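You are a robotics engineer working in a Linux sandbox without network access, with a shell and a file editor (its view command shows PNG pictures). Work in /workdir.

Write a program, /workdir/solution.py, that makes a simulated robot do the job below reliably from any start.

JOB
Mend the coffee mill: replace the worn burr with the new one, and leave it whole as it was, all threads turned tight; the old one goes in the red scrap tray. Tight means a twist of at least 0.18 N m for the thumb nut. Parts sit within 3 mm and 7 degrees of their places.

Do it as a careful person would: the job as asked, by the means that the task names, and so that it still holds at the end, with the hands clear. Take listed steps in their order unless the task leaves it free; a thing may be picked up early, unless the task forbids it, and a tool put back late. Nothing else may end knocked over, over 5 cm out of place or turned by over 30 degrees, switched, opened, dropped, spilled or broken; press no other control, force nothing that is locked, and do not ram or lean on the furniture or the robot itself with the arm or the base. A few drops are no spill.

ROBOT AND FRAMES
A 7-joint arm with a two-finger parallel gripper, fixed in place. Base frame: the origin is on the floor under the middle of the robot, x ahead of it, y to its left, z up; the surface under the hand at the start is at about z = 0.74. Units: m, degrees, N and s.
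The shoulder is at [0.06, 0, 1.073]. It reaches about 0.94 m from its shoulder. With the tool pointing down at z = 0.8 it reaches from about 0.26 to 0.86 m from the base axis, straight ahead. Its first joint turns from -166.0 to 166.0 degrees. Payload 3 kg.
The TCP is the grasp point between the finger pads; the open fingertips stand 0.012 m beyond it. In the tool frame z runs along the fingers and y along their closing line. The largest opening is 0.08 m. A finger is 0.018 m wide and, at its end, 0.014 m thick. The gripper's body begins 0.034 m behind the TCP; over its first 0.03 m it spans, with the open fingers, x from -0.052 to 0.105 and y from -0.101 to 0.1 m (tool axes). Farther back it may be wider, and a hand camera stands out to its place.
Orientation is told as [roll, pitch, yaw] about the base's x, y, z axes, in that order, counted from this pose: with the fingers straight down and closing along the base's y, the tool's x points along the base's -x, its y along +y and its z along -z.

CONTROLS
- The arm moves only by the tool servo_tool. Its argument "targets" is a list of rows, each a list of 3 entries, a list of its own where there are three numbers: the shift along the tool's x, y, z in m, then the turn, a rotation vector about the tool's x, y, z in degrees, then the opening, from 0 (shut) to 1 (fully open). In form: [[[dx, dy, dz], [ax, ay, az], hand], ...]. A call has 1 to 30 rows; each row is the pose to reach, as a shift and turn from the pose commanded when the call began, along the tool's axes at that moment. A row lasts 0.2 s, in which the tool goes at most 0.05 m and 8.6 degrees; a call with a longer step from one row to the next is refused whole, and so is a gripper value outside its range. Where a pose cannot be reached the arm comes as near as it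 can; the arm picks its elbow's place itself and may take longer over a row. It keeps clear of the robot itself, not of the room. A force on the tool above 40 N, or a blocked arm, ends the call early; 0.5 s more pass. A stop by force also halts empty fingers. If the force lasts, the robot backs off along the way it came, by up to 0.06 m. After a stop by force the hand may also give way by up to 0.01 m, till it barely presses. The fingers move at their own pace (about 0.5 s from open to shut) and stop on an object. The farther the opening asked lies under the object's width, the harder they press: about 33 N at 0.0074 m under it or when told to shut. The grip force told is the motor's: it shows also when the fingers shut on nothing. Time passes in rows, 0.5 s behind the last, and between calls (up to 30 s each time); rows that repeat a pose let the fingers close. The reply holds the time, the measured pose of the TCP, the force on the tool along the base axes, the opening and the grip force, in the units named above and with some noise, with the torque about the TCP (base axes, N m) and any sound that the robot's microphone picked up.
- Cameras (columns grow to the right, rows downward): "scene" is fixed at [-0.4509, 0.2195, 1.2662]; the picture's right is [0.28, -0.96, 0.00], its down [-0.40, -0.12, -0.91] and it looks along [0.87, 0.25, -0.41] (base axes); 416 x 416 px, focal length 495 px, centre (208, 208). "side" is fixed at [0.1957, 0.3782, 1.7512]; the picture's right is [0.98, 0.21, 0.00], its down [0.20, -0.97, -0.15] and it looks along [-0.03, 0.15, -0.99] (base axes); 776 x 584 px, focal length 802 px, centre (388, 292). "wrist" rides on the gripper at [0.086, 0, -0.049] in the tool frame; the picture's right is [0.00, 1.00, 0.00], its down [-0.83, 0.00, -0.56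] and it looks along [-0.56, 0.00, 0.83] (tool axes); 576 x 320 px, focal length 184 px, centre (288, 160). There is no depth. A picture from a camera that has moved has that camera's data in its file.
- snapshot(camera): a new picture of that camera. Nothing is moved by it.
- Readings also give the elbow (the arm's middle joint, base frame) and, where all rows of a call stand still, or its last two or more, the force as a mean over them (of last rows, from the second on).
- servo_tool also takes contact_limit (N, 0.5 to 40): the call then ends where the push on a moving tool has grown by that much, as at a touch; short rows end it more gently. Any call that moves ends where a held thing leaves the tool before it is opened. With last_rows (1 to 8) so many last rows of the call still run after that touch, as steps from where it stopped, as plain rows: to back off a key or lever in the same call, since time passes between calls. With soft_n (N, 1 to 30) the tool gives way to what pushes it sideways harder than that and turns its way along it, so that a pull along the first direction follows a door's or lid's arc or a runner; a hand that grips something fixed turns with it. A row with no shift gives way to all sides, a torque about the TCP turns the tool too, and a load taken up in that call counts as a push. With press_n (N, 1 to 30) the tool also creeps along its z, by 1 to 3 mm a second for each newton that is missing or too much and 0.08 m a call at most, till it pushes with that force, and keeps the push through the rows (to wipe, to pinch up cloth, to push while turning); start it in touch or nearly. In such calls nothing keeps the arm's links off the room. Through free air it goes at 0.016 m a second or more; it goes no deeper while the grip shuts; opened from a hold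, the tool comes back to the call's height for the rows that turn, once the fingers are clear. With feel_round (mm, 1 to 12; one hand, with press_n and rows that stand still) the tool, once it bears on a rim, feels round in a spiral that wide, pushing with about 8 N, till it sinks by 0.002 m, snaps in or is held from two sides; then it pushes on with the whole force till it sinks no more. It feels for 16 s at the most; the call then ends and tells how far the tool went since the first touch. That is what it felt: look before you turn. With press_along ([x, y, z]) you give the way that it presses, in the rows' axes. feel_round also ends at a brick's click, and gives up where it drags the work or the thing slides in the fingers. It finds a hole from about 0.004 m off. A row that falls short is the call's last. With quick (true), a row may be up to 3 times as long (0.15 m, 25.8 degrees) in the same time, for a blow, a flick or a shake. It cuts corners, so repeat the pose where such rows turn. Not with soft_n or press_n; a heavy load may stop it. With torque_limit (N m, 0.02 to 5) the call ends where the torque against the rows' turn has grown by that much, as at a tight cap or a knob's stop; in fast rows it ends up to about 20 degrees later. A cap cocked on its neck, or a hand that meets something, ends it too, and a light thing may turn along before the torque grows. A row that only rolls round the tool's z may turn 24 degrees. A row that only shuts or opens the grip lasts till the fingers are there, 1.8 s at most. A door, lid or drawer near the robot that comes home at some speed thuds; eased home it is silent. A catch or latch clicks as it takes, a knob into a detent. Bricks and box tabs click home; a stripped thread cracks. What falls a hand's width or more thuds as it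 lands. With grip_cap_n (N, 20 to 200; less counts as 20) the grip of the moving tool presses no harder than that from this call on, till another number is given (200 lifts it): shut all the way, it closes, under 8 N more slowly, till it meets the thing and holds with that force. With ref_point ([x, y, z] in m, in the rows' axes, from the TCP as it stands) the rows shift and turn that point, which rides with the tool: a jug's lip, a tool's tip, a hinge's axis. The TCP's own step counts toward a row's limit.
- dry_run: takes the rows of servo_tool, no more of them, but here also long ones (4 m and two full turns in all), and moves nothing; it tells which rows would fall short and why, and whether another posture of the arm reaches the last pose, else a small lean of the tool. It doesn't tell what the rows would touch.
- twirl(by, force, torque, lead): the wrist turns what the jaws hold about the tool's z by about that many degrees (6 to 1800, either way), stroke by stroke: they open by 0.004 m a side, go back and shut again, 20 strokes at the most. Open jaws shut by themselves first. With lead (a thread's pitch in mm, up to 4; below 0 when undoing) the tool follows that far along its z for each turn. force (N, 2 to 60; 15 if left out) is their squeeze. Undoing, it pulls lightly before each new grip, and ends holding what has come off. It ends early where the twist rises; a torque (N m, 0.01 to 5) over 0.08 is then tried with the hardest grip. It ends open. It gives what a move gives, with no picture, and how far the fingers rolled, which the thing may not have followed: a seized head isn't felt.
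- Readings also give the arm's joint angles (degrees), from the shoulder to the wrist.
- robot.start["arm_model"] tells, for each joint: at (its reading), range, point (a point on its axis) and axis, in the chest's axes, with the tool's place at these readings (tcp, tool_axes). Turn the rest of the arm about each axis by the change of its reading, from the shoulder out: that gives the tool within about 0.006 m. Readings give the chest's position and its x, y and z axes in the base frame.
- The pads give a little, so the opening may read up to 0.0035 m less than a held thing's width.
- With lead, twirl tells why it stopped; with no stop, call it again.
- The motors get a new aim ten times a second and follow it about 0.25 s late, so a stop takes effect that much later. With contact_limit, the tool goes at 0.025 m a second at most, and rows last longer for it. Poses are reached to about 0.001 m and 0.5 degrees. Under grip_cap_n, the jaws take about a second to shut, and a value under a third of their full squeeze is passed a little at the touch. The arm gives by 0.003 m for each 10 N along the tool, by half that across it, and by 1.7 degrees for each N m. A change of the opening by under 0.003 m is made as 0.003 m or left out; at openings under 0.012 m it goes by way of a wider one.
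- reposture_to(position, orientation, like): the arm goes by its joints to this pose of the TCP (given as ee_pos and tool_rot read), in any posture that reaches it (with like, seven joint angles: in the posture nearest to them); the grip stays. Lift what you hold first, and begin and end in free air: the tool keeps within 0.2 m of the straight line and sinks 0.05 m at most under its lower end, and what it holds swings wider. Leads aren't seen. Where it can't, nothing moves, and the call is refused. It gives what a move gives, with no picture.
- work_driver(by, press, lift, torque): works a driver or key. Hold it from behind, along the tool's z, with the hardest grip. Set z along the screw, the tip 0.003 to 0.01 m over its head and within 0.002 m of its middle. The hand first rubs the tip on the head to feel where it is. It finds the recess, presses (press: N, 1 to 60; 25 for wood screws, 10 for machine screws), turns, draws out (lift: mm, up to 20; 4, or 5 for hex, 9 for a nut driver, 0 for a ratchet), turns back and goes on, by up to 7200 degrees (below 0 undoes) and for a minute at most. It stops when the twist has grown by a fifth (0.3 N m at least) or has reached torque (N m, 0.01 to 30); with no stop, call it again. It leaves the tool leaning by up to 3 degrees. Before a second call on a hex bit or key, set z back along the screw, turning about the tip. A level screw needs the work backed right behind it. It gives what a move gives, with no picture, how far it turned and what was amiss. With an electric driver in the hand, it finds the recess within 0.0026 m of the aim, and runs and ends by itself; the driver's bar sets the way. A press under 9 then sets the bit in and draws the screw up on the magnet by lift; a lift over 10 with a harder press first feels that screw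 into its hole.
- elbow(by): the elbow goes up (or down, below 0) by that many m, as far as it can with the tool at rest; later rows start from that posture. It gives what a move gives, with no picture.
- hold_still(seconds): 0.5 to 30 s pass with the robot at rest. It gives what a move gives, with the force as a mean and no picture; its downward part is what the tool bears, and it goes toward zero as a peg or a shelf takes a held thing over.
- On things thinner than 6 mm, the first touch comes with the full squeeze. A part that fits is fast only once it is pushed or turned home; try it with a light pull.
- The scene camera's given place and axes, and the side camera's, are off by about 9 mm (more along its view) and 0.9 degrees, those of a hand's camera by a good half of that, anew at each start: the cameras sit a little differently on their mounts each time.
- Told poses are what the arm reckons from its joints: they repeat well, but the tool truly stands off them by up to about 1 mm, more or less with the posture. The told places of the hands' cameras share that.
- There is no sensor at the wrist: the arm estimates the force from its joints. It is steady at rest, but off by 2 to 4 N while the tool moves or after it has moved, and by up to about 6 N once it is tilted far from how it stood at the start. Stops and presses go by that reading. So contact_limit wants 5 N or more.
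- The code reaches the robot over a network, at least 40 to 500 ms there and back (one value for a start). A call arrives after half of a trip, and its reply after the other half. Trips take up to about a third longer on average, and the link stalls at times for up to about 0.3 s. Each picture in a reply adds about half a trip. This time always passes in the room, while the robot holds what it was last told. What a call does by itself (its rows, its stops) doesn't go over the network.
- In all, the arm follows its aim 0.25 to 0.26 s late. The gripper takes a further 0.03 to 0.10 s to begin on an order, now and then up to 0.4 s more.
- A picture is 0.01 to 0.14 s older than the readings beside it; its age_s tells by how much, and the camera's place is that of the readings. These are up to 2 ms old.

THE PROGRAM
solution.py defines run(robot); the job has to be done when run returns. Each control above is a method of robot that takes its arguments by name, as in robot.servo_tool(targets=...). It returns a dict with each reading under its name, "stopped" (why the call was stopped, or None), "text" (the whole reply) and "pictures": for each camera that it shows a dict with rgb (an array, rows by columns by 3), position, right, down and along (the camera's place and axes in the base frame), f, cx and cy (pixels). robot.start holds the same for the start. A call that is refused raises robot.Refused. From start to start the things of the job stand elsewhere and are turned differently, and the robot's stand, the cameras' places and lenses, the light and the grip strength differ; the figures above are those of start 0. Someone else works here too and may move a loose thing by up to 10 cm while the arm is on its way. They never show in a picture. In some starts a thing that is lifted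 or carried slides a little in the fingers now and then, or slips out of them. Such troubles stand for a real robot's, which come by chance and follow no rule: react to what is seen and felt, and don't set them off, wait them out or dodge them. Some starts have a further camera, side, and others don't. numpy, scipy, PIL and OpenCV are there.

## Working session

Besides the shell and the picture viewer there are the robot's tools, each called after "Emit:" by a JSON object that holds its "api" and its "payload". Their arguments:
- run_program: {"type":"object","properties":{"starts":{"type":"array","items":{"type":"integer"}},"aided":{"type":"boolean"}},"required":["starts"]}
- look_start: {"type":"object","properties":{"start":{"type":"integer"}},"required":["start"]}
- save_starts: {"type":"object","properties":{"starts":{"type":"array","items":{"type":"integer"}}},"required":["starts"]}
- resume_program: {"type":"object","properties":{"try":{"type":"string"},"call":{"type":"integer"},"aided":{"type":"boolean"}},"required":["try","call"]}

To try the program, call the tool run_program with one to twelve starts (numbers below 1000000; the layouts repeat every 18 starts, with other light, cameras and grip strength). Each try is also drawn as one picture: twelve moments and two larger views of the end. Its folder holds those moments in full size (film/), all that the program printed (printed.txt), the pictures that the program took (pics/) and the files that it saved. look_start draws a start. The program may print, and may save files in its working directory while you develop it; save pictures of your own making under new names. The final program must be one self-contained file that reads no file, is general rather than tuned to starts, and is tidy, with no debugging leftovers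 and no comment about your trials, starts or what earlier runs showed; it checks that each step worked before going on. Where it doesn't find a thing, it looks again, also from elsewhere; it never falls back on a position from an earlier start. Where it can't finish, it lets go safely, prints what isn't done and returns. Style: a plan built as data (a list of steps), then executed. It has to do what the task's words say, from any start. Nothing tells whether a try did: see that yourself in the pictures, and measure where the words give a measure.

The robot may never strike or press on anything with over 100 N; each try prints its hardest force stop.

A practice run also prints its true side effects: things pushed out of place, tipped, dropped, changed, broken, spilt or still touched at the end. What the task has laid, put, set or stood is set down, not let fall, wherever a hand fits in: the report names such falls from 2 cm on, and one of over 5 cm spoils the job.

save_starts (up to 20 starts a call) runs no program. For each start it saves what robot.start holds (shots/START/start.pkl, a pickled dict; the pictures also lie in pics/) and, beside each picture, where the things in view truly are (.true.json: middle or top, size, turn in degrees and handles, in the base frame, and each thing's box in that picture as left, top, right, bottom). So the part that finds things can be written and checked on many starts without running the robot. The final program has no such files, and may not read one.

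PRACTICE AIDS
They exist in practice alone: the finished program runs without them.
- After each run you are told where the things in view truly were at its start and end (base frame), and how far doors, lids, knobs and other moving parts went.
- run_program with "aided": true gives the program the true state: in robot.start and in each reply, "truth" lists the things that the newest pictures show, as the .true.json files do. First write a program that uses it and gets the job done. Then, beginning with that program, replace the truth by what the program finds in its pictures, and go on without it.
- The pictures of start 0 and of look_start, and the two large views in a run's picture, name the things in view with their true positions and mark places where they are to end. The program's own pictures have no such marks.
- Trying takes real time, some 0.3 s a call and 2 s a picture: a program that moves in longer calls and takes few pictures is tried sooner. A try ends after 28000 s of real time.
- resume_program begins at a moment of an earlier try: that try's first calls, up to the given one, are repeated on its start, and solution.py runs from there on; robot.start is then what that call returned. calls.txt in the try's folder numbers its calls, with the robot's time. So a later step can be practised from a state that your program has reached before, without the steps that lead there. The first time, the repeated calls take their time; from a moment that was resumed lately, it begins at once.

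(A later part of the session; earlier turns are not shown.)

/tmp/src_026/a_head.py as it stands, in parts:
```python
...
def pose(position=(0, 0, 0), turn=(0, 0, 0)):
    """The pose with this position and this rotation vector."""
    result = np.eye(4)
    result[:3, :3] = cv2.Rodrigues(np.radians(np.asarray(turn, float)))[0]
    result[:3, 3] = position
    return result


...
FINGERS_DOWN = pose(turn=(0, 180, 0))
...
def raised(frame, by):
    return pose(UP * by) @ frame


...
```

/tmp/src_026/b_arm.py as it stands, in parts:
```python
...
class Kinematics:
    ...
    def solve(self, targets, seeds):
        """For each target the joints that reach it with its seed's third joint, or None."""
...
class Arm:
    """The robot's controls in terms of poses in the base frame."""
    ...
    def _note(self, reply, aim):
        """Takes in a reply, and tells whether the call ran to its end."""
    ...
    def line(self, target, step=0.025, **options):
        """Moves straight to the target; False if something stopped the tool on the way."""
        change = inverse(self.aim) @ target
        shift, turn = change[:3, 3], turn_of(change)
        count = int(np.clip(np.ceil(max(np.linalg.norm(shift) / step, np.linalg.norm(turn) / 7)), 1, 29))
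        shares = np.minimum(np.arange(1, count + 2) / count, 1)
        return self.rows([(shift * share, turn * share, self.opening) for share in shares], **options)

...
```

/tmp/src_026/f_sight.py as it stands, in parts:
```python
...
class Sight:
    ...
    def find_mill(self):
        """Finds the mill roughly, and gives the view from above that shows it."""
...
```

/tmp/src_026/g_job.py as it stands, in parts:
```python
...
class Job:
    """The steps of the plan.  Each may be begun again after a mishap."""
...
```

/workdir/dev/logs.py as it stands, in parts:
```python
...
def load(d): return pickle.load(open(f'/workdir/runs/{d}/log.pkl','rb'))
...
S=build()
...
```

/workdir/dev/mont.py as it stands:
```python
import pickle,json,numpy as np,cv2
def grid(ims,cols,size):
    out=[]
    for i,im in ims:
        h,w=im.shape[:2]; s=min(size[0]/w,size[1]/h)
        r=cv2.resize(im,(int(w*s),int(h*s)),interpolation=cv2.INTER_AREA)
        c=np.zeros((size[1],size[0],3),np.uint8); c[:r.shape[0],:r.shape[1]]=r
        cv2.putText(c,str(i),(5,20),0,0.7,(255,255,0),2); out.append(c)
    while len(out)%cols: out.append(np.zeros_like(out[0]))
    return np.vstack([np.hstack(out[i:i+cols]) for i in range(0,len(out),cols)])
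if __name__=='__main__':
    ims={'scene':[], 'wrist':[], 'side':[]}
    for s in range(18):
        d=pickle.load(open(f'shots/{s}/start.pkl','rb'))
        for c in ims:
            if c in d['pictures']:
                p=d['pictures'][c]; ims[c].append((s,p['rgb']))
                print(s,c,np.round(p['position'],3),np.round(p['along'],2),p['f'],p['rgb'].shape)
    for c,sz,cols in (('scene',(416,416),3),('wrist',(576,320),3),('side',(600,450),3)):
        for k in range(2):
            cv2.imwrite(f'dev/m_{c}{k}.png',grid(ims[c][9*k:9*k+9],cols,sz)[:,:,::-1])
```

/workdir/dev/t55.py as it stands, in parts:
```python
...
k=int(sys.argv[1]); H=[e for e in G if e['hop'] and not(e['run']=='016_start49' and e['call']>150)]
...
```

```bash
cd /workdir; cat src/e_bench.py src/g_job.py
```

```text
# ------------------------------------------------------------------------------ moving

HOVER = 0.06
OVERHANG = 0.27         # the height up to which things may stand over a place
SAG = 0.005             # how far a load may hang lower than it was last seen
SWINGS = (0, -30, 30, -60, 60)
HAND_CORNERS = np.vstack([box_corners(*box) for box in HAND_BOXES])
cost_of = itemgetter(1)


@dataclass
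class Stance:
    tool: np.ndarray
    swing: float
    cost: float


class Bench:
    """The things on the table as last seen, and the ways of the arm among them."""

    def __init__(self, arm):
        self.arm, self.kinematics = arm, arm.kinematics
        self.height = 0.74
        self.places = {}                  # each thing's pose
        self.lost = {}                    # for things without a known pose, the point where they last were
        self.seats = {}                   # each part's pose in the whole mill
        self.bare = self.room = None      # spots of bare table, and the free radius round each
        self.load = self.hold = None      # the part in the hand, and its pose in the tool's frame

    def lose(self, thing):
        """Notes that a thing is no longer where it was."""
        if thing is self.load:
            self.lost[thing], self.load = self.arm.tool[:3, 3], None
        elif thing in self.places:
            self.lost[thing] = self.places.pop(thing)[:3, 3]

    def on_spindle(self, part):
        return part in self.places and apart(self.places[part], self.seats[part]) < 0.004

    def in_tray(self, points):
        if TRAY not in self.places:
            return np.zeros(len(points), bool)
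        walls = TRAY.shape.solids[0]
        return box_distance(apply(inverse(self.places[TRAY]), points)[:, :2], walls.low[:2], walls.high[:2]) < 0

    def floor(self, centre, radius, step):
        """Spots on the table or in the tray round a centre."""
        spots = disc(np.r_[centre[:2], self.height], radius, step)
        return spots + np.outer(self.in_tray(spots), UP * TRAY_FLOOR)

    def leeway(self, spots):
        """How far each spot lies from the table's edge and from the end of the arm's reach."""
        edges = ConvexHull(self.bare[:, :2]).equations
        reach = np.linalg.norm((spots - self.kinematics.shoulder)[:, :2], axis=1)
        return np.minimum(-(spots[:, :2] @ edges[:, :2].T + edges[:, 2]).max(1), 0.88 - reach)

    def cloud(self, without=None):
        return np.asfortranarray(np.vstack([apply(frame, thing.shape.cloud) for thing, frame in self.places.items()
                                            if thing is not without] + [-UP]))

    def can_rest(self, part, frame):
        """Whether a lost part at this pose would touch something and sink into nothing."""
        if any(twin.shape is part.shape and apart(frame, place) < 0.01 for twin, place in self.places.items()):
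            return False
        points = apply(frame, part.shape.cloud)
        sunk = max(part.shape.depths(frame, self.cloud()).max(), MILL.shape.depths(self.places[MILL], points).max(),
                   self.height - points[:, 2].min())
        return -0.006 < sunk < 0.004

    def screens(self, without=None):
        """All that may hide something from the camera, as (shape, pose) pairs."""
        places = {**self.places, **({self.load: self.arm.tool @ self.hold} if self.load else {})}
        return [(thing.shape, frame) for thing, frame in places.items() if thing is not without]

    def way_down(self, tool):
        """Poses of the tool from this one up to where nothing stands over it."""
        rise = max(self.height + OVERHANG - tool[2, 3], 2 * HOVER)
        return [backed(tool, by) for by in np.arange(0, rise + HOVER / 2, HOVER)]

    def hand_cost(self, tool, opening, cloud):
        """What the hand lacks of ample room at this pose and on its way down to it."""
        fingers, tips = finger_boxes(opening), np.inf
        body = apply(tool, HAND_CORNERS)[:, 2].min() - self.height
        if body < 0.002 or (tool[2, :3] * fingers[:2]).min(1).sum(1).min() + tool[2, 3] < self.height + 0.0007:
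            return np.inf
        for stop in self.way_down(tool):
            if (body := min(body, clearance(stop, HAND_BOXES, cloud, 0.025))) < 0.002:
                return np.inf
        for by in (0, 0.02, 0.04):
            if (tips := min(tips, clearance(backed(tool, by), fingers, cloud, 0.008))) < 0.0007:
                return np.inf
        return 0.025 - body + 0.008 - tips

    def choose(self, options, opening, sequel=None):
        """Of (tool pose, cost) options the one that best suits hand, arm and the cost of its sequel, or None."""
        cloud, best = self.cloud(), Stance(None, 0, np.inf)
        for tool, cost in sorted(options, key=cost_of):
            if cost >= best.cost:
                break
            if not self.kinematics.spans(tool):
                continue
            cost += self.hand_cost(tool, opening, cloud)
            if sequel and cost < best.cost:
                cost += sequel(tool)
            if cost >= best.cost:
                continue
            for swing, postures in zip(SWINGS, self.kinematics.postures(self.way_down(tool), SWINGS)):
                if cost + 1e-4 * abs(swing) >= best.cost or not all(map(self.arm.can_take, postures)):
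                    continue
                room = min(self.kinematics.link_clearance(joints, cloud) for joints in postures[::2])
                strain = max(0, abs(postures[0][6] - self.kinematics.roll_middle) - 100) + max(0, 55 - postures[0][3])
                total = cost + 1e-4 * (abs(swing) + strain) + max(0, 0.035 - room)
                if room > 0.005 and total < best.cost:
                    best = Stance(tool, swing, total)
        return best if best.cost < np.inf else None

    def path_clearance(self, start, end):
        """The least room for arm, hand and load between two postures, also if the robot steadies the tool's tilt."""
        cloud, boxes = self.cloud(), HAND_BOXES + finger_boxes(self.arm.width)
        if self.load:
            load = apply(self.hold, self.load.shape.cloud)
            boxes += ((load.min(0), load.max(0) + (0, 0, SAG)),)
        least, way = np.inf, np.linspace(start, end, int(np.abs(end - start).max() / 4) + 8)
        tools = self.kinematics.forward(way)
        for joints, tool, up in zip(way, tools, np.linspace(tools[0, 2, :3], tools[-1, 2, :3], len(way))):
            steadied = tool @ pose(turn=np.degrees(np.cross(up, tool[2, :3])) / np.linalg.norm(up))
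            least = min(least, clearance(tool, boxes, cloud), clearance(steadied, boxes, cloud),
                        self.kinematics.link_clearance(joints, cloud), tool[2, 3] - self.height - 0.04)
        return least

    def go(self, target, swing=0.0):
        """Takes the tool to the target: up, across by the lowest way that is clear, and down."""
        arm, here, solve, seed = self.arm, self.arm.tool, self.kinematics.solve, self.kinematics.seed(target, swing)
        final, = solve([target], [seed])
        if final is None:
            raise Failed("the arm does not reach there")
        if apart(here, target) < 0.015 and np.abs(final - arm.joints).max() < 15:
            arm.line(target)
            return
        most_room, way = 0.003, None
        lowest = (min if self.load else max)(here[2, 3], target[2, 3])
        for level in np.arange(lowest, self.height + 0.5, 0.015):
            stops = [at_height(end, max(end[2, 3], level)) for end in (here, target)] + [target]
            postures = solve(stops, [arm.joints, seed, seed])
            room = -np.inf if any(joints is None for joints in postures) else self.path_clearance(*postures[:2])
            if room > most_room:
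                most_room, way = room, zip(stops, postures)
            if room > (0.012 if self.load else 0.018):
                break
        if not way:
            raise Failed("there is no clear way for the arm")
        for stop, joints in way:
            if np.abs(joints - arm.joints).max() > 1 and not arm.swing(stop, joints):
                raise Failed("the arm met something on its way")


# ----------------------------------------------------------------------------- the job

PLAY = 0.022            # how much wider than a part the fingers open
STROKE = 200            # roll of the wrist in one stroke on the nut
TIGHT = 0.18            # N m on the nut
RIDE = 0.001            # how far the pads are lifted in all as they ride over two ribs of its knurl
OVERSHOOT = 0.006       # how far under its goal a load is aimed, to be sure that it touches
TIPPING = 110           # the tilt up to which a part comes to lie on its side rather than on its head
LEANS = np.arange(-27, 64, 3)


def tipping_cost(tilt):
    """Grows with the chance that a part let go at this tilt falls back onto its head."""
    return np.clip(0.02 * (tilt + 2 - TIPPING), 0, 0.3)


def standing_grasps(part):
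    """(Tool pose, cost) options for a part that stands upright at the origin."""
    options = []
    for turn, lean in grid(range(0, 360, 15), (0, -10, 10, -20, 20, -28, 28)):
        off_line = abs(np.sin(np.radians(turn))) * bool(part.symmetry)
        if off_line < 0.6:
            tool = tool_pose(UP * (part.grip + 0.00012 * abs(lean)), turn, lean)
            options.append((tool, 0.0006 * abs(lean) + 0.03 * off_line))
    return options


def grasp_turns(axis):
    """Turns of the tool whose closing line runs about square to an axis; a roll serves where none is level."""
    for yaw, lean in grid(bearing(axis) + np.arange(0, 360, 15), LEANS):
        turn = tool_pose((0, 0, 0), yaw, lean)
        _, y, z = axis @ turn[:3, :3]
        roll = 0 if abs(y) < 0.3 else (np.degrees(np.arctan2(-y, z)) + 90) % 180 - 90
        if abs(roll) < 42:
            yield turn @ pose(turn=(roll, 0, 0)), 0.0001 * abs(lean) + 0.001 * abs(roll)


def righting_grasps(part, frame):
    """Options for a part that lies anyhow; the nearer to upright the hand can then set it down, the cheaper."""
    axis, options = frame[:3, 2], []
    shifts = grid((-0.009, -0.006, -0.003, 0, 0.003, 0.006, 0.009), [0], (-0.009, -0.006, -0.003, 0))
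    for turn, cost in grasp_turns(axis):
        x, askew, z = axis @ turn[:3, :3]
        tilt_left = np.abs(wrap(np.degrees(np.arctan2(-x, -z)) + LEANS[LEANS < 50])).min()
        cost += 0.002 * tilt_left + tipping_cost(tilt_left) + 0.06 * abs(askew)
        for rank, line in enumerate(part.centre_lines(frame)):
            tool = pose(line.mean(0)) @ turn
            across, _, along = np.abs(apply(inverse(tool), line) - shifts[:, None]).T
            for shift, between_pads in zip(shifts, np.sum((across < 0.009) & (along < FINGERTIP), 0)):
                if between_pads >= 6:
                    options.append((tool @ pose(shift), cost + 0.003 * max(0, 10 - between_pads)
                                    + 0.3 * np.linalg.norm(shift) + 0.02 * rank))
    return options


def squaring_grasps(part, frame):
    """Options from all sides for a part that lies level; the pads then turn it square or end on to them."""
    middle, axis, options = apply(frame, UP * part.length / 2), frame[:3, 2], []
    for turn, lean, roll in grid(range(0, 360, 15), LEANS[::3], (-8, 0, 8)) if abs(axis[2]) < 0.3 else ():
        tool = tool_pose(middle, bearing(axis) + turn, lean) @ pose(turn=(roll, 0, 0))
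        cost = 0.0002 * abs(lean) + 0.002 * (abs(roll) + abs((turn + 45) % 90 - 45))
        for shift, lift in grid((-0.007, 0, 0.007), (0, 0.004, 0.008)):
            options.append((raised(tool @ pose((shift, 0, 0)), lift), cost + 2 * (abs(shift) + lift)))
    return options


def squared(part, hold, width):
    """A part's pose in the tool's frame once the pads have shut on it, down to this width."""
    if abs(width - part.length) < abs(width - part.width):
        middle, axis = apply(hold, UP * part.length / 2), hold[:3, 2] * (0, 1, 0)
    else:
        middles = [line.mean(0) for line in part.centre_lines(hold)]
        middle, axis = min(middles, key=np.linalg.norm), hold[:3, 2] * (1, 0, 1)
    turn = np.degrees(np.cross(hold[:3, 2], axis)) / max(np.linalg.norm(axis), 0.1)
    return pose(middle * (1, 0, 1), turn) @ pose(-middle) @ hold


class Job:
    """The steps of the plan.  Each may be begun again after a mishap."""

    def __init__(self, robot):
        self.arm = Arm(robot)
        self.bench = Bench(self.arm)
        self.sight = Sight(robot, self.bench)
        self.places = self.bench.places
        self.tried = []         # the awkward holds attempted so far

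    def survey(self):
        self.sight.survey()

    # Taking

    def serving_grasps(self, part):
        """Those standing grasps with which the hand can also put the part on, turned as it has to be."""
        bench, options = self.bench, standing_grasps(part)
        if not part.symmetry:
            return options
        return [(tool, cost + there.cost) for tool, cost in options
                if (there := bench.choose([(bench.seats[part] @ tool, 0)], part.width + PLAY))]

    def plan_grasp(self, part):
        """A stance at a part, the opening for it, and whether that hold also serves to put the part on."""
        bench, frame = self.bench, self.places[part]
        options = [(frame @ tool, cost) for tool, cost in self.serving_grasps(part)] if tilt_of(frame) < 1 else []
        if stance := bench.choose(options, part.width + PLAY):
            return stance, part.width + PLAY, True
        others, shut = bench.cloud(without=part), finger_boxes(part.width + 0.002)
        others = np.vstack([others[np.linalg.norm(others - frame[:3, 3], axis=1) < 0.13], -UP])
        for grasps, span in ((righting_grasps, part.width), (squaring_grasps, max(part.width, part.length))):
            options = [(tool, cost + 0.05 * sum(np.abs(tool - before).max() < 0.35 and apart(tool, before) < 0.015
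                                                for before in self.tried))
                       for tool, cost in grasps(part, frame) if clearance(tool, shut, others) > 0]
            for opening in (span + PLAY, span + 0.4 * PLAY):
                if stance := bench.choose(options, opening):
                    self.tried.append(stance.tool)
                    return stance, opening, False
        raise Failed(f"the hand cannot get at the {part.name}")

    def reach_for(self, part, stance, just_found):
        """Brings the open fingers round a part; False if it turns out not to be where it was."""
        arm, before = self.arm, self.places[part]
        self.bench.go(backed(stance.tool, HOVER), stance.swing)
        if self.bench.on_spindle(part):
            if self.sight.see_on_spindle(part) is None:
                self.bench.lose(part)
        elif tilt_of(before) < 1:
            if not self.sight.spot(part, [self.sight.look()], before[:3, 3], 0.12) and not just_found:
                self.bench.lose(part)
        if part not in self.places:
            return False
        now = self.places[part]
< truncated lines 290-330 >
...ake(self, part):
        """Gets a part into the hand the right way up."""
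        for _ in range(10):
            if self.bench.load is part:
                return
            if lost := part not in self.places:
                self.sight.hunt(part)
            if part is NUT and self.bench.on_spindle(part):
                self.unscrew()
            else:
                self.pick_up(part, just_found=lost)
        raise Failed(f"the {part.name} could not be taken")

    # Laying down

    def let_go(self, opening):
        self.arm.set_fingers(opening)
        self.bench.load = None
        self.arm.line(backed(self.arm.aim, HOVER))

    def leave(self, part, place):
        self.places[part] = place
        self.let_go(self.arm.width + PLAY)

    def give_up(self, part):
        """Takes the open hand away from a part that will have to be looked for again."""
        self.bench.lose(part)
        self.let_go(max(self.arm.width, part.width) + PLAY)

    def carry(self, goals, above, sequel=None):
        """Brings the load over the best of some (pose, cost) goals, and gives that goal."""
        part, hold, tool = self.bench.load, self.bench.hold, inverse(self.bench.hold)
        stance = self.bench.choose([(goal @ tool, cost) for goal, cost in goals], self.arm.width + PLAY, sequel)
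        if not stance:
            raise Failed(f"the hand has no room to put the {part.name} down")
        self.bench.go(raised(stance.tool, above), stance.swing)
        return stance.tool @ hold

    def lower(self, goal, above):
        """Lines the load up over a goal and lowers it till it touches; tells how far short it stays."""
        self.arm.line(raised(goal, above) @ inverse(self.bench.hold), step=0.01)
        self.arm.line(raised(goal, -OVERSHOOT) @ inverse(self.bench.hold), step=0.003, contact_limit=6)
        return self.shortfall(goal)

    def shortfall(self, goal):
        return (self.arm.tool @ self.bench.hold)[2, 3] - goal[2, 3]

    def rests(self, part):
        """(Pose, cost) of the ways in which the hand can leave its load on a level top: standing, or else lying.

        A part that would only tip back onto its head is turned farther, and let go just above the top.
        """
        bench, tool = self.bench, inverse(self.bench.hold)
        leaned = [(0, np.eye(4))] + [(lean, part.resting(tool_pose((0, 0, 0), 0, lean) @ bench.hold)) for lean in LEANS]
        for gap in (0, 0.004, 0.008, 0.012):
            rests = [(raised(rest, gap and gap + OVERSHOOT), tilt_of(rest), lean) for lean, rest in leaned
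                     if bench.hand_cost(raised(rest, bench.height + gap) @ tool, self.arm.width, -UP[None]) < np.inf]
            if any(tilt < TIPPING for _, tilt, _ in rests):
                break
        standing = [(rest, 0.002 * tilt + 0.03 * (tilt > 1)) for rest, tilt, _ in rests if tilt < part.steady]
        lying = [(rest, 1 + 0.001 * abs(tilt - 85) + 0.0002 * abs(lean) + tipping_cost(tilt))
                 for rest, tilt, lean in rests if tilt >= part.steady]
        return sorted(standing, key=cost_of)[:16:2] + sorted(lying, key=cost_of)[:12:3]

    def regrasp_cost(self, serving, tool):
        """How hard the next grasp will be where this pose of the tool leaves the load."""
        bench, part, goal = self.bench, self.bench.load, tool @ self.bench.hold
        if tilt_of(goal) < part.steady:
            standing = upright((*goal[:2, 3], bench.height), bearing(goal[:3, 0]))
            tools = [standing @ grasp for grasp, _ in sorted(serving, key=cost_of)[:24:3]]
        else:
            waist = (*part.centre_lines(goal)[0].mean(0)[:2], bench.height + 0.02)
            ways = ((180, -21), (0, 42)) if tilt_of(goal) < TIPPING else grid(range(0, 360, 60), [-24])
            tools = [tool_pose(waist, bearing(goal[:3, 2]) + turn, lean) for turn, lean in ways]
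        stance = bench.choose([(tool, 0) for tool in tools], part.width + PLAY)
        return stance.cost if stance else 0.2

    def parking_goals(self, part):
        """(Pose, cost) goals on bare table, well away from its edges and from the other things."""
        bench, goals = self.bench, []
        spots, room = bench.bare[bench.room > 0.03], bench.room[bench.room > 0.03]
        gap = np.min([np.linalg.norm((spots - frame[:3, 3])[:, :2], axis=1) for frame in self.places.values()], 0)
        from_mill = np.linalg.norm(spots - self.places[MILL][:3, 3], axis=1)
        costs = (0.3 * np.maximum(0, 0.08 - room) + 0.2 * np.maximum(0, 0.12 - gap)
                 + 0.1 * np.abs(from_mill - 0.18) + 0.4 * np.maximum(0, 0.18 - bench.leeway(spots)))
        costs[gap < 0.05] = np.inf
        cloud, spare = bench.cloud(), KDTree(spots)
        rests = [(rest, cost, apply(rest, part.shape.cloud)) for rest, cost in self.rests(part)]
        for _ in range(48):
            best = costs.argmin()
            near = np.vstack([cloud[np.linalg.norm(cloud - spots[best], axis=1) < 0.13], -UP])
            for yaw in range(0, 360, 15):
                turned = upright(spots[best], yaw)
                for rest, cost, points in rests:
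                    if (spare.query(apply(turned, apply(rest, part.patch.mean(0)) * (1, 1, 0)))[0] < 0.004
                            and clearance(turned, [(points.min(0), points.max(0))], near) > 0.025):
                        goals.append((turned @ rest, costs[best] + cost))
            costs[np.linalg.norm(spots - spots[best], axis=1) < 0.03] = np.inf
        return goals

    def set_down(self, part, sequel=None):
        """Sets the load down on a bare spot of the table, standing if the hand can do that."""
        bench = self.bench
        for _ in range(4):
            goal = self.carry(self.parking_goals(part), 0.04, sequel)
            self.sight.see_hold()
            if self.lower(goal, 0.012) < 0.008:
                self.leave(part, goal)
                if tilt_of(goal) > 1:
                    bench.lose(part)
                    self.sight.examine(part, goal[:3, 3], 0.025)
                return
            bench.room = np.where(np.linalg.norm(bench.bare - goal[:3, 3], axis=1) < 0.06, 0, bench.room)
            self.arm.line(raised(self.arm.aim, HOVER))
        raise Failed(f"there is no bare spot for the {part.name}")

    def park(self, part):
        self.take(part)
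        self.set_down(part)

    def scrap(self, part):
        """Stands a part in the tray."""
        for _ in range(5):
            self.take(part)
            tray = self.places[TRAY]
            goal = self.carry([(tray @ upright((x, y, TRAY_FLOOR), yaw), 0.15 * np.hypot(x, 2 * y))
                               for x, y, yaw in grid((-0.022, 0, 0.022), (-0.01, 0, 0.01), range(0, 360, 15))], 0.05)
            if not self.sight.spot(TRAY, [self.sight.see_hold()], tray[:3, 3], 0.12):
                self.sight.hunt(TRAY)
            elif apart(self.places[TRAY], tray) < 0.015:
                if self.lower(goal, 0.03) < 0.012:
                    self.leave(part, goal)
                    return
                self.arm.line(raised(self.arm.aim, HOVER))
        raise Failed(f"the {part.name} could not be stood in the tray")

    def put_on(self, part):
        """Slides a part onto the spindle: down to its seat or, for the nut, to the start of the thread."""
        arm, seat = self.arm, self.bench.seats[part]
        rest = raised(seat, THREAD_LENGTH if part is NUT else 0)
        tip = self.bench.height + SPINDLE_TOP - rest[2, 3]
        for radius in (0.004, 0.006, 0.008, 0.008, 0.008):
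            self.take(part)
            goal = self.carry([(rest @ upright((0, 0, 0), yaw), 0) for yaw in range(0, 360, part.symmetry or 15)],
                              tip + 0.025)
            self.sight.see_hold()
            if self.lower(goal, tip + 0.008) > 0.0005:
                arm.feel_down(radius)
            if self.shortfall(goal) > min(tip / 2, 0.01):
                arm.line(raised(arm.aim, tip + 0.025 - self.shortfall(goal)), step=0.008)
                self.set_down(part)
                continue
            self.leave(part, goal)
            if self.sits(part, rest):
                return
        raise Failed(f"the {part.name} does not go onto the spindle")

    def sits(self, part, place):
        """Sees whether a part is on the spindle at the height and turn of this place."""
        if self.sight.see_on_spindle(part) is None:
            self.bench.lose(part)
            return False
        miss = inverse(place) @ self.places[part]
        return miss[2, 3] < 0.004 and (not part.symmetry or abs(turn_of(miss)[2]) < 3.5)

    # The thread

    def find_on_spindle(self, part):
        """Looks again, from elsewhere, for a part that has to be on the spindle."""
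        self.sight.hunt(part)
        if not self.bench.on_spindle(part):
            raise Failed(f"the {part.name} has left the spindle")

    def start_stroke(self, sense):
        """Brings the open fingers round the nut, wound up for a stroke; tells how high the nut stands."""
        arm, seat, middle = self.arm, self.bench.seats[NUT], self.arm.kinematics.roll_middle
        yaw = bearing(seat[:3, 3] - arm.kinematics.shoulder) - middle - sense * STROKE / 2
        start = at_height(tool_pose(seat[:3, 3], yaw), self.places[NUT][2, 3] + NUT.grip)
        arm.set_fingers(NUT.width + 0.015)
        if np.linalg.norm((arm.aim - start)[:3, 3]) < 0.005:
            arm.roll(arm.joints[6] - middle - sense * STROKE / 2)
        else:
            self.bench.go(raised(start, 0.04))
        arm.line(start, step=0.01)
        if self.sight.see_on_spindle(NUT) is None:
            self.find_on_spindle(NUT)
            self.bench.go(raised(start, 0.04))
        if abs(self.places[NUT][2, 3] + NUT.grip - arm.aim[2, 3]) > 0.001:
            arm.line(at_height(start, self.places[NUT][2, 3] + NUT.grip), step=0.01)
        return self.places[NUT][2, 3] - seat[2, 3]

    def turn_nut(self, angle):
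        rise = THREAD_PITCH * angle / 360
        self.arm.roll(angle, rise)
        self.places[NUT] = raised(self.places[NUT], rise)

    def unscrew(self):
        """Turns the nut till a light pull finds it free."""
        for _ in range(22):
            rise = self.start_stroke(1)
            if not self.grip(NUT.width):
                continue
            self.turn_nut(STROKE)
            if rise > THREAD_LENGTH - 0.001:
                gripped = self.arm.aim
                if self.arm.line(raised(gripped, 0.005), step=0.002, contact_limit=6):
                    self.places[NUT] = raised(self.places[NUT], 0.005)
                    self.take_up(NUT)
                    return
                self.arm.line(gripped)
        raise Failed("the thumb nut does not come off")

    def run_down(self):
        """Spins the nut with a light grip, which slips at its seat, till two strokes hardly sink it."""
        rises = [np.inf, np.inf]
        for _ in range(22):
            rise = self.start_stroke(-1)
            if rises[-2] - 0.6 * THREAD_PITCH < rise < 0.003:
                return
            if self.grip(NUT.width, force=20):
                self.turn_nut(-STROKE)
                rises.append(rise)
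        raise Failed("the thumb nut does not go down its thread")

    def tighten(self):
        """Turns the nut with the hardest grip till the pads ride over its knurl, which takes well over TIGHT."""
        arm = self.arm
        for _ in range(8):
            self.start_stroke(-1)
            widths, twists = [], []
            for _ in range(STROKE // 5 if self.grip(NUT.width) else 0):
                self.turn_nut(-5)
                widths.append(arm.width)
                twists.append(arm.twist)
                lifts = np.diff(widths)
                if lifts[lifts > 0.00015].sum() > RIDE and np.ptp(twists) > TIGHT:
                    self.let_go(NUT.width + PLAY)
                    return
        raise Failed("the thumb nut does not get tight")

    # The end

    def check_mill(self):
        self.sight.look_from(self.places[MILL][:3, 3], 0.22, 0)
        for part in (NUT, CRANK):
            if self.sight.see_on_spindle(part) is None:
                self.find_on_spindle(part)
        if abs(turn_of(inverse(self.bench.seats[CRANK]) @ self.places[CRANK])[2]) > 7:
            raise Failed("the crank does not point the way it did")

    def check_scrap(self, part):
        """Sees that the part is still in the tray, and puts it back if it is not."""
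        sight, tray = self.sight, self.places[TRAY][:3, 3]
        view = sight.look_from(tray, 0.2, 0)
        if not sight.spot(TRAY, [view], tray, 0.12):
            sight.hunt(TRAY)
        if not sight.spot(part, [view], self.places[TRAY][:3, 3], 0.06):
            sight.hunt(part)
        if not self.bench.in_tray(apply(self.places[part], part.patch)).all():
            self.scrap(part)

    def withdraw(self):
        """Sets down whatever is held, and takes the open hand up and clear."""
        arm, part = self.arm, self.bench.load
        if part:
            try:
                self.set_down(part)
            except Failed:
                arm.line(at_height(arm.aim, self.bench.height), step=0.01, contact_limit=6)
        arm.set_fingers(max(arm.width, NUT.width) + PLAY / 2)
        arm.line(at_height(arm.aim, max(arm.aim[2, 3], self.bench.height + 0.3)))


PLAN = [
    ("look over the mill and its table", Job.survey),
    ("unscrew the thumb nut", Job.take, NUT),
    ("lay the thumb nut aside", Job.park, NUT),
    ("lay the crank aside", Job.park, CRANK),
    ("stand the worn burr in the scrap tray", Job.scrap, WORN_BURR),
    ("put the new burr on", Job.put_on, NEW_BURR),
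    ("put the crank on", Job.put_on, CRANK),
    ("put the thumb nut on", Job.put_on, NUT),
    ("run the thumb nut down", Job.run_down),
    ("tighten the thumb nut", Job.tighten),
    ("check the mill", Job.check_mill),
    ("check the scrap tray", Job.check_scrap, WORN_BURR),
]


def perform(job, action, arguments):
    """Does one step, and begins it again whenever the held part slips out or a posture is refused."""
    for _ in range(6):
        try:
            return action(job, *arguments)
        except Slipped:
            print(f"The {job.bench.load.name} slipped out of the fingers.")
            job.give_up(job.bench.load)
        except Barred:
            print("The robot refused a posture of the arm.")
    raise Failed("a step has gone wrong six times")


def run(robot):
    job = Job(robot)
    for index, (_, action, *arguments) in enumerate(PLAN):
        try:
            perform(job, action, arguments)
        except (Failed, robot.Refused) as trouble:
            print(f"Stopped, as {trouble}. Not done: {'; '.join(step[0] for step in PLAN[index:])}.")
            break
    else:
        print("The mill has its new burr, and the worn one is in the scrap tray.")
    try:
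        perform(job, Job.withdraw, ())
    except (Failed, robot.Refused) as trouble:
        print(f"The hand is not clear, as {trouble}.")
```

```bash
cd /workdir; cat runs/026_start141/printed.txt; cat runs/026_start141/calls.txt | head -40; python3 -c "
import pickle
s=pickle.load(open('shots/141/start.pkl','rb'))
print({k:v for k,v in s.items() if k not in ('pictures','arm_model')})"
```

```text
The robot refused a posture of the arm.
The robot refused a posture of the arm.
The robot refused a posture of the arm.
The robot refused a posture of the arm.
The robot refused a posture of the arm.
The robot refused a posture of the arm.
Stopped, as a step has gone wrong six times. Not done: look over the mill and its table; unscrew the thumb nut; lay the thumb nut aside; lay the crank aside; stand the worn burr in the scrap tray; put the new burr on; put the crank on; put the thumb nut on; run the thumb nut down; tighten the thumb nut; check the mill; check the scrap tray.
The hand is not clear, as 1.1375 is not a number from 0 to 1.
{'stopped': None, 'text': 'clock: 0.0\nee_pos: [-0.0478, 0.4052, 1.0837]\ntool_rot: [0.1, 0.0, 0.0]\nft_force: [0.0, 0.0, 0.0]\nft_torque: [0.0, 0.0, 0.0]\ngrip_width: 0.08\ngripper_force: 0.0\njoint angles: [72.5, -26.5, 29.6, 140.3, 14.2, 63.8, 93.1]\nelbow: [-0.0019, -0.0611, 1.388]\nchest position: [0.0001, -0.0, 1.0729]\nchest axes: [[1.0, 0.0, 0.0], [0.0, 1.0, 0.0], [0.0, 0.0, 1.0]]', 'clock': 0.0, 'ee_pos': [-0.0478, 0.4052, 1.0837], 'tool_rot': [0.1, 0.0, 0.0], 'ft_force': [0.0, 0.0, 0.0], 'ft_torque': [0.0, 0.0, 0.0], 'grip_width': 0.08, 'gripper_force': 0.0, 'joint angles': [72.5, -26.5, 29.6, 140.3, 14.2, 63.8, 93.1], 'elbow': [-0.0019, -0.0611, 1.388], 'chest position': [0.0001, -0.0, 1.0729], 'chest axes': [[1.0, 0.0, 0.0], [0.0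, 1.0, 0.0], [0.0, 0.0, 1.0]]}cat: runs/026_start141/calls.txt: No such file or directory
```

```bash
cd /workdir; cat src/f_sight.py; ls runs/026_start141 runs/026_start143 | head -30
```

```text
# ----------------------------------------------------------------------------- finding

SURE = 0.38     # likeness from which a thing counts as seen where it is expected


class Sight:
    """Finds things with the hand camera, and notes their places on the bench."""

    def __init__(self, robot, bench):
        self.robot, self.bench, self.arm, self.places = robot, bench, bench.arm, bench.places
        self.mount = np.eye(4)      # from the hand camera's told place to its true one

    def look(self):
        picture = self.robot.snapshot(camera="wrist")["pictures"]["wrist"]
        return View(picture, self.mount, self.arm.tool, self.arm.width)

    def look_from(self, spot, height, turn, back=0.0):
        """A view of the spot from about that height, with the hand turned from its middle and drawn back."""
        outward = bearing(spot - self.arm.kinematics.shoulder)
        yaw = outward - self.arm.kinematics.roll_middle + turn
        place = np.r_[spot[:2], self.bench.height + height] - back * heading(yaw)
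        stance = self.bench.choose([(tool_pose(place + shift * heading(outward) + lift * UP, yaw), abs(shift) + lift)
                                    for shift, lift in 0.03 * grid(range(-12, 13), range(7))], self.arm.width)
        if not stance:
            raise Failed("the arm finds no place to look from")
        self.bench.go(stance.tool, stance.swing)
        return self.look()

    def spot(self, thing, views, centre, radius):
        """Seeks a thing that stands on the table near a centre; notes its place if it is there."""
        centre = np.r_[centre[:2], self.bench.height]
        blur = {TRAY: 2, LEAFLET: 4, WHOLE_MILL: 1.5}.get(thing, 1)
        step = 1.6 * blur * min(view.pixel_size(centre) for view in views)
        spots = (self.bench.floor if isinstance(thing, Part) else disc)(centre, radius, step)
        found = resting_sightings(views, thing, spots, blur, self.bench.screens(thing))
        if thing in self.places:
            before = self.places[thing]
            found = best_first((score + 0.08 * (apart(frame, before) < 0.006), frame) for score, frame in found)
        if not found or found[0][0] < SURE:
            return False
        self.places[thing] = found[0][1]
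        return True

    def look_round(self, spot, height):
        """Views of a spot from up to three sides, as far as the arm gets there."""
        views = []
        for turn in sorted((-110, 0, 110), reverse=bool(self.arm.joints[6] < self.arm.kinematics.roll_middle)):
            with suppress(Failed):
                views.append(self.look_from(spot, height, turn))
        return views

    def lying(self, part, views, centre, radius):
        """Sightings of a part that stands or lies on the table near a centre."""
        blur = 2 if part is CRANK else 1
        spots = self.bench.floor(centre, radius, 1.6 * blur * min(view.pixel_size(centre) for view in views))
        return best_first(sighting for tumble in (None, *part.tumbles)
                          for sighting in resting_sightings(views, part, spots, blur, self.bench.screens(), tumble))

    def examine(self, part, centre, radius):
        """Looks closely for a lost part that lies any way up; notes its place if it is there."""
        bench, screens = self.bench, self.bench.screens()
        views = self.look_round(centre, centre[2] - bench.height + 0.1)
        if len(views) < 2:
            return False
        level = self.lying(part, views, centre, radius + 0.03)
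        found = best_first(level + spindle_sightings(views, part, bench.seats[part], screens))
        found = [(score, frame) for score, frame in found if bench.can_rest(part, frame)]
        if not found or found[0][0] < part.proof + 0.1:
            spots = ball(centre, radius, 0.003)
            spots = spots[(spots[:, 2] > bench.height + 0.005) & (MILL.shape.depths(self.places[MILL], spots) < -0.005)]
            in_hopper = centre[2] > self.places[MILL][2, 3] + NEW_BURR.seat
            free = (free_crank_sightings(views, spots, screens) if part is CRANK else
                    free_sightings(views, by_outline(part) if in_hopper and part is NEW_BURR else part, spots, screens))
            if in_hopper and part is NUT:
                free += hopper_nut_sightings(views, self.places[MILL], screens)
            free += [sighting for _, frame in level[:2] for sighting in leaning_sightings(views, part, frame, screens)]
            found = best_first(found + [(score - 0.03, frame) for score, frame in free if bench.can_rest(part, frame)])
        if not found or found[0][0] < part.proof:
            return False
        frame = found[0][1]
        self.places[part] = upright(frame[:3, 3], bearing(frame[:3, 0])) if tilt_of(frame) < 8 else frame
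        return True

    def scan(self, thing, spot):
        """Looks for a lost thing on the table round a spot; notes its place if it is there."""
        views = self.look_round(spot, 0.22)
        if not views or not isinstance(thing, Part):
            return bool(views) and self.spot(thing, views, spot, 0.2)
        examined = [-UP]
        level = [(score, frame) for score, frame in self.lying(thing, views, spot, 0.2)
                 if self.bench.can_rest(thing, frame)]
        for score, frame in level[:4]:
            middle = thing.centre_lines(frame)[0].mean(0)
            if score > thing.proof - 0.1 and np.linalg.norm(np.array(examined) - middle, axis=1).min() > 0.02:
                examined.append(middle)
                if self.examine(thing, middle, 0.025):
                    return True
        return False

    def hunt(self, thing):
        """Looks for a thing where it last was, in the hopper, and from one place after another round the mill."""
        bench, mill = self.bench, self.places[MILL][:3, 3]
        bench.lose(thing)
        last = np.r_[bench.lost.get(thing, mill)[:2], bench.height]
        spots = [last]
        for distance, count in ((0.15, 5), (0.33, 9)):
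            ring = mill + distance * heading(bearing(last - mill) + np.arange(1, count + 1) * 360 / count)
            spots += [spot for spot in ring if np.linalg.norm(bench.bare - spot, axis=1).min() < 0.08]
        looks = [partial(self.scan, thing, spot) for spot in spots]
        if isinstance(thing, Part):
            looks.insert(int(np.linalg.norm(last - mill) > 0.06), partial(self.examine, thing, mill + 0.11 * UP, 0.06))
        if not any(look() for look in looks):
            raise Failed(f"the {thing.name} is nowhere to be seen")

    def see_hold(self):
        """Sees whether the held part has slid in the fingers; gives the view."""
        view, part, tool = self.look(), self.bench.load, self.arm.tool
        expected, model = tool @ self.bench.hold, by_outline(part)
        axes = tool @ pose(turn=(0, 30, 0))      # its z runs across the line of sight, where a slide shows
        slides = np.outer(np.arange(-0.012, 0.0121, 0.0007), axes[:3, 2])
        turns = [pose(turn=tool[:3, 1] * angle) @ pose(-tool[:3, 3]) @ expected for angle in range(-30, 31, 3)]
        frames = [fit([view], part.shape, frame, (0.0002, 0.0002, 0.002, 0.3, 4 if part is CRANK else 0.5, 0.3), axes)
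                  for frame in [expected] + search([view], model, tool[:3, 3] + slides, turns, 1.5)]
        far = inverse(tool) @ frames[-1] @ inverse(self.bench.hold)
        handicaps = (0, 0.06, 0.15 + 0.006 * np.linalg.norm(turn_of(far)) + 10 * np.linalg.norm(far[:3, 3]))
        scores = [view.likeness(model, frame) - handicap for frame, handicap in zip([expected] + frames, handicaps)]
        self.bench.hold = inverse(tool) @ ([expected] + frames)[np.argmax(scores)]
        return view

    def finds_nut_reversed(self):
        """Sees which way up the gripped nut is, as its collar shows only from close by; True if not as noted."""
        view, noted = self.look(), self.places[NUT]
        frames = noted, noted @ pose(UP * NUT.length, (180, 0, 0))
        as_noted, turned = (view.likeness(NUT, fit([view], NUT.shape, frame, [0.0015] * 3 + [3] * 3))
                            for frame in frames)
        if turned > as_noted + 0.05:
            self.places[NUT] = frames[1]
        return self.places[NUT] is not noted

    def see_on_spindle(self, part):
        """Sees how far above its seat a part stands on the spindle; None if it is not there."""
        seat = self.bench.seats[part]
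        found = spindle_sightings([self.look()], part, seat, self.bench.screens(part))
        if not found or found[0][0] < (0.2 if part is NUT else SURE):
            return None
        frame = found[0][1]
        self.places[part] = upright((*seat[:2, 3], frame[2, 3]), bearing(frame[:3, 0]))
        return frame[2, 3] - seat[2, 3]

    def find_mill(self):
        """Finds the mill roughly, and gives the view from above that shows it."""
        reach = disc(np.r_[self.arm.kinematics.shoulder[:2], self.bench.height], 0.92, 0.006)
        guesses = []
        for camera in ("side", "scene", "wrist"):
            if camera in self.robot.start["pictures"] and not any(score > 0.5 for score, _ in guesses):
                guesses += resting_sightings([View(self.robot.start["pictures"][camera])], WHOLE_MILL, reach, 2)
        spots = [frame[:3, 3] for _, frame in best_first(guesses)[:3]]
        for spot in spots + [0.6 * heading(angle) for angle in (0, 35, -35, 70, -70, 105, -105)]:
            for turn in (-45, 60):
                view = self.look_from(spot, 0.37, turn, back=0.06)
                if self.spot(WHOLE_MILL, [view], spot, 0.25):
                    return view
        raise Failed("the mill is nowhere to be seen")

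    def feel_table_height(self, mill):
        """Touches the top of the nut with shut fingers."""
        self.arm.set_fingers(0)
        stack = NUT.seat + NUT.length + FINGERTIP
        above = pose(mill[:3, 3] + UP * (stack + 0.012)) @ pose(turn=turn_of(self.arm.aim))
        self.arm.line(above)
        if self.arm.line(raised(above, -0.03), step=0.002, contact_limit=6):
            raise Failed("the fingers did not meet the top of the mill")
        self.bench.height = self.arm.tool[2, 3] - stack - 0.0003
        self.arm.line(above)

    def survey(self):
        """Measures the mill and the hand camera's place, then finds the other things and the bare table."""
        bench, views = self.bench, [self.find_mill()]
        mill = self.places[WHOLE_MILL]
        for height, turn in ((0.25, -120), (0.25, 0), (0.25, 120), (0.2, 90), (0.2, 0), (0.2, -90)):
            views.append(self.look_from(mill[:3, 3], height, turn))
        mill = calibrate(views[1:], mill)
        self.feel_table_height(mill)
        mill = calibrate(views[1:], at_height(mill, bench.height))
        if likeness(views[1:], WHOLE_MILL, mill) < 0.5:
            raise Failed("the mill does not look as it should")
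        self.mount = inverse(views[-1].told) @ views[-1].frame
        views[0].frame = views[0].told @ self.mount
        del self.places[WHOLE_MILL]
        self.places[MILL] = mill
        seats = bench.seats = {part: raised(mill, part.seat) for part in (NUT, CRANK, WORN_BURR, NEW_BURR)}
        cranks = spindle_sightings(views[1:], CRANK, seats[CRANK], [(NUT.shape, seats[NUT])])
        if not cranks or cranks[0][0] < SURE:
            raise Failed("the crank is not to be seen on the mill")
        seats[CRANK] = upright(seats[CRANK][:3, 3], bearing(cranks[0][1][:3, 0]))
        self.places.update({part: seats[part] for part in (NUT, CRANK, WORN_BURR)})
        bench.bare, bench.room = bare_table(views, mill[:3, 3], bench.screens())
        self.spot(LEAFLET, views[:4], mill[:3, 3], 0.45)
        for thing in (TRAY, NEW_BURR):
            if not self.spot(thing, views[:4], mill[:3, 3], 0.33):
                self.hunt(thing)
runs/026_start141:
film
film.png
pics
printed.txt
solution.py

runs/026_start143:
calls.txt
film
film.png
pics
printed.txt
solution.py
```

```bash
cd /workdir/dev; cat t103.py; cat t91.py; sed -n 1,60p t70.py; sed -n 200,260p ../src/b_arm.py
```

```text
from t70 import *
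job=cached('016_start54'); b=job.bench; K=b.kinematics; arm=job.arm
job.places[S.NEW_BURR]=b.seats[S.NEW_BURR]; job.places[S.NUT]=S.upright((.332,.721,.74))
job.places[S.CRANK]=S.upright(np.array((.212,.416,.74))-.0345*S.heading(-162),-162)
def swing(t,j): print('      swing',np.round(t[:3,3],3),np.round(j)); return True
arm.swing=swing
for k in range(3):
    t0=time.time(); st,op,ok=job.plan_grasp(S.CRANK); t=st.tool
    print(ok,np.round(t[:3,3],3),'yaw %.0f lean %.0f'%(S.bearing(-t[:3,0]),np.degrees(np.arcsin(t[2,0]))),st.swing,round(st.cost,3),'%.0fs'%(time.time()-t0))
    P=K.postures(b.way_down(t),[st.swing])[0]
    for j in P: print('   ',np.round(j),np.round(S.apply(K.links(j)[2],K.points[3]),2))
    if k: b.go(S.backed(t,S.HOVER),st.swing)
    arm.refused.append(P[1]); j=P[1]*.85+P[2]*.15; f=K.forward(j)
    arm.reading=dict(arm.reading,**{'joint angles':j,'ee_pos':f[:3,3],'tool_rot':S.Rotation.from_matrix((f@S.FINGERS_DOWN)[:3,:3]).as_euler('xyz',degrees=True),'grip_width':op})
from logs import *
import json,os,time
def pic(run,n):
    f=f'/workdir/runs/{run}/pics/{n:03d}_wrist.png'; j=json.load(open(f[:-3]+'json')); j['rgb']=cv2.imread(f)[:,:,::-1].copy(); return j
def numbers(run): return sorted(int(os.path.basename(f)[:3]) for f in glob.glob(f'/workdir/runs/{run}/pics/*_wrist.png'))
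CAM=S.pose((0.086,0,-0.049)); CAM[:3,:3]=np.transpose([(0,1,0),(-0.829,0,-0.559),(-0.559,0,0.829)])
def view(p,mount=np.eye(4),w=0.08):
    v=S.View(p); return S.View(p,mount,v.told@S.inverse(CAM),w)
def survey(run):
    fn=f'/tmp/surv_{run}.pkl'
    ns=numbers(run)[1:]
    P=[pic(run,n) for n in ns[:14]]
    k=next(i for i,p in enumerate(P) if p['position'][2]<1.1)   # first of the six
    P=P[k-1:k+6]; views=[view(p) for p in P]
    if not os.path.exists(fn):
        spot=np.mean([(v.told@S.inverse(CAM))[:3,3] for v in views[1:]],0); spot[2]=.74
        mill=S.resting_sightings(views[:1],S.WHOLE_MILL,S.disc(spot,.15,.004),1.5)[0][1]
        mill=S.calibrate(views[1:],mill); mill=S.calibrate(views[1:],mill)
        pickle.dump((mill,S.inverse(views[-1].told)@views[-1].frame),open(fn,'wb'))
    mill,mount=pickle.load(open(fn,'rb'))
    for v in views: v.frame=v.told@mount
    seat=S.raised(mill,S.CRANK.seat); cr=S.spindle_sightings(views[1:],S.CRANK,seat,[])
    screens=[(S.MILL.shape,mill),(S.NUT.shape,S.raised(mill,S.NUT.seat)),(S.WORN_BURR.shape,S.raised(mill,S.WORN_BURR.seat)),(S.CRANK.shape,S.upright(seat[:3,3],S.bearing(cr[0][1][:3,0])))]
    return views,mill,screens
def ortho(v,centre,screens):
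    t=(np.arange(201)-100)*.004; spots=centre+S.grid(t,t,[0]); seen=v.sees(spots,screens)
    return (np.clip(v.sample(v.rgb,v.project(spots)),0,1)*255*seen[:,None]).astype(np.uint8).reshape(201,201,3)
def mask(centre,spots,room):
    im=np.zeros((201,201,3),np.uint8); ij=np.round((spots-centre)[:,:2]/.004).astype(int)+100
    im[ij[:,0],ij[:,1]]=np.where(room[:,None]>.03,(0,220,0),(0,90,0)); return im
if __name__=='__main__':
    run=sys.argv[1]; views,mill,screens=survey(run); c=mill[:3,3]; print(c)
    spots,room=S.bare_table(views,c,screens)
    ims=[(str(i),ortho(v,c,screens)) for i,v in enumerate(views)]+[('bare',mask(c,spots,room))]
    save(ims,4,(400,400))
from t68 import *
def cached(run):
    fn=f'/tmp/prep_{run}.pkl'
    if not os.path.exists(fn):
        job=prepared(run); b=job.bench
        pickle.dump((load(run)[0][2],{t.name:f for t,f in job.places.items()},{t.name:f for t,f in b.seats.items()},b.bare,b.room),open(fn,'wb'))
    start,P,seats,bare,room=pickle.load(open(fn,'rb')); job=S.Job(Fake([('start',{},start)])); b=job.bench; b.bare,b.room=bare,room
    TH={t.name:t for t in (S.MILL,S.TRAY,S.LEAFLET,S.NUT,S.CRANK,S.NEW_BURR,S.WORN_BURR)}
    job.places.update({TH[n]:f for n,f in P.items()}); b.seats={TH[n]:f for n,f in seats.items()}
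    return job
def draw(job,marks=()):
    b=job.bench; mill=job.places[S.MILL]
    im=np.zeros((400,400,3),np.uint8); px=lambda p:(200+(np.asarray(p)[...,:2]-mill[:2,3])*(500,-500)).round().astype(int)
    for u,r in zip(px(b.bare),b.leeway(b.bare)): im[u[1]-1:u[1]+1,u[0]-1:u[0]+1]=int(60+np.clip(r,0,.18)*900)
    for th,f in job.places.items():
        for u in px(S.apply(f,th.shape.cloud)): cv2.circle(im,tuple(map(int,u)),0,{S.NUT:(255,255,0),S.CRANK:(0,200,0),S.TRAY:(255,0,0),S.NEW_BURR:(0,255,255)}.get(th,(0,0,255)),-1)
    cv2.line(im,(200,200),tuple(map(int,px((0.06,0)))),(255,0,255),1)
    for xy,c in marks: cv2.circle(im,tuple(map(int,px(xy))),3,c,-1)
    return im
if __name__=='__main__':
    if len(sys.argv)>1:
        for run in RUNS[int(sys.argv[1])::2]: cached(run)
    else: save([(run,draw(cached(run))) for run in RUNS],6,(266,266))

    def set_fingers(self, opening, **options):
        self.holding = False
        self.rows([((0, 0, 0), (0, 0, 0), opening)] * 2, **options)
```

```bash
cd /workdir/dev; export OMP_NUM_THREADS=1; cat > t110.py <<'E'
from logs import *
import time
np.set_printoptions(suppress=True,linewidth=160)
st=pickle.load(open('/workdir/shots/141/start.pkl','rb'))
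class R:
    start=st
    class Refused(Exception): pass
    def reposture_to(s,**k): print('   ask',{a:np.round(b,3).tolist() for a,b in k.items()}); raise s.Refused('x')
job=S.Job(R()); K=job.arm.kinematics
print(K.low,K.high,K.roll_middle)
for i in range(2):
    try: job.sight.find_mill()
    except S.Barred as e: print('barred')
E
time python3 t110.py; grep -h "joint angles" -r /workdir/runs/021_start123/calls.txt | head -3; head -5 /workdir/runs/021_start123/calls.txt | cut -c1-300
```

```text
[-164.  -99. -164.    6. -164.  -33. -209.] [164.  99. 164. 174. 164. 179. 119.] -45.0
   ask {'position': [-0.048, 0.405, 1.11], 'orientation': [0.1, 0.0, -0.0], 'like': [71.458, -28.038, 29.6, 137.324, 14.482, 68.07, 92.599]}
   ask {'position': [-0.047, 0.406, 1.097], 'orientation': [0.076, 0.001, -0.016], 'like': [71.979, -27.269, 29.6, 138.812, 14.341, 65.935, 92.849]}
   ask {'position': [-0.047, 0.405, 1.09], 'orientation': [0.064, -0.004, -0.019], 'like': [72.24, -26.885, 29.6, 139.556, 14.271, 64.868, 92.975]}
   ask {'position': [-0.047, 0.405, 1.087], 'orientation': [0.058, -0.007, -0.019], 'like': [72.37, -26.692, 29.6, 139.928, 14.235, 64.334, 93.037]}
barred
   ask {'position': [-0.048, 0.405, 1.11], 'orientation': [0.1, 0.0, -0.0], 'like': [71.458, -28.038, 29.6, 137.324, 14.482, 68.07, 92.599]}
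   ask {'position': [-0.047, 0.406, 1.097], 'orientation': [0.076, 0.001, -0.016], 'like': [71.979, -27.269, 29.6, 138.812, 14.341, 65.935, 92.849]}
   ask {'position': [-0.047, 0.405, 1.09], 'orientation': [0.064, -0.004, -0.019], 'like': [72.24, -26.885, 29.6, 139.556, 14.271, 64.868, 92.975]}
   ask {'position': [-0.047, 0.405, 1.087], 'orientation': [0.058, -0.007, -0.019], 'like': [72.37, -26.692, 29.6, 139.928, 14.235, 64.334, 93.037]}
barred
1 5.0 s reposture_to
2 6.0 s reposture_to
3 6.2 s snapshot
4 9.8 s reposture_to
5 11.1 s reposture_to
real	0m5.988s
user	0m5.292s
sys	0m0.658s
```

```bash
cd /workdir; cp solution.py /tmp/solution_026.py; cat src/a_head.py src/b_arm.py > solution.py; cat >> solution.py <<'E'

def run(robot):
    arm = Arm(robot); K = arm.kinematics
    def ask(t, like=True):
        j, = K.solve([t], [arm.joints])
        a = Rotation.from_matrix((t @ FINGERS_DOWN)[:3, :3]).as_euler("xyz", degrees=True)
        k = dict(position=t[:3, 3].tolist(), orientation=a.tolist())
        if like: k['like'] = j.tolist()
        try:
            arm._note(robot.reposture_to(**k), t); print('ok', arm.reading['ee_pos'], arm.reading['joint angles'], arm.reading['elbow']); return True
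        except robot.Refused as e:
            print('refused', np.round(t[:3, 3], 3), like, e); return False
    t = arm.tool
    print(robot.dry_run(targets=[[[0, 0, -0.02], [0, 0, 0], 1], [[-0.05, 0, -0.02], [0, 0, 0], 1]])['text'])
    ask(raised(t, 0.026))
    for i in range(6):
        r = arm.line(pose((0.03, 0, 0)) @ arm.aim); print('line', r, arm.reading['text'].replace('\n', ' | ')[:400])
        if ask(raised(arm.tool, 0.02)): break
E
cat shots/141/pics/000_scene.json | head -30; ls shots/141/pics
```

```text
{"position": [0.4252, -0.3119, 1.1086], "right": [0.9804, 0.1972, 0.0], "down": [0.0388, -0.1928, -0.9805], "along": [-0.1934, 0.9612, -0.1967], "f": 411.7, "cx": 208.0, "cy": 208.0, "age_s": 0.03}000_scene.json
000_scene.png
000_scene.true.json
000_side.json
000_side.png
000_side.true.json
000_wrist.json
000_wrist.png
000_wrist.true.json
```

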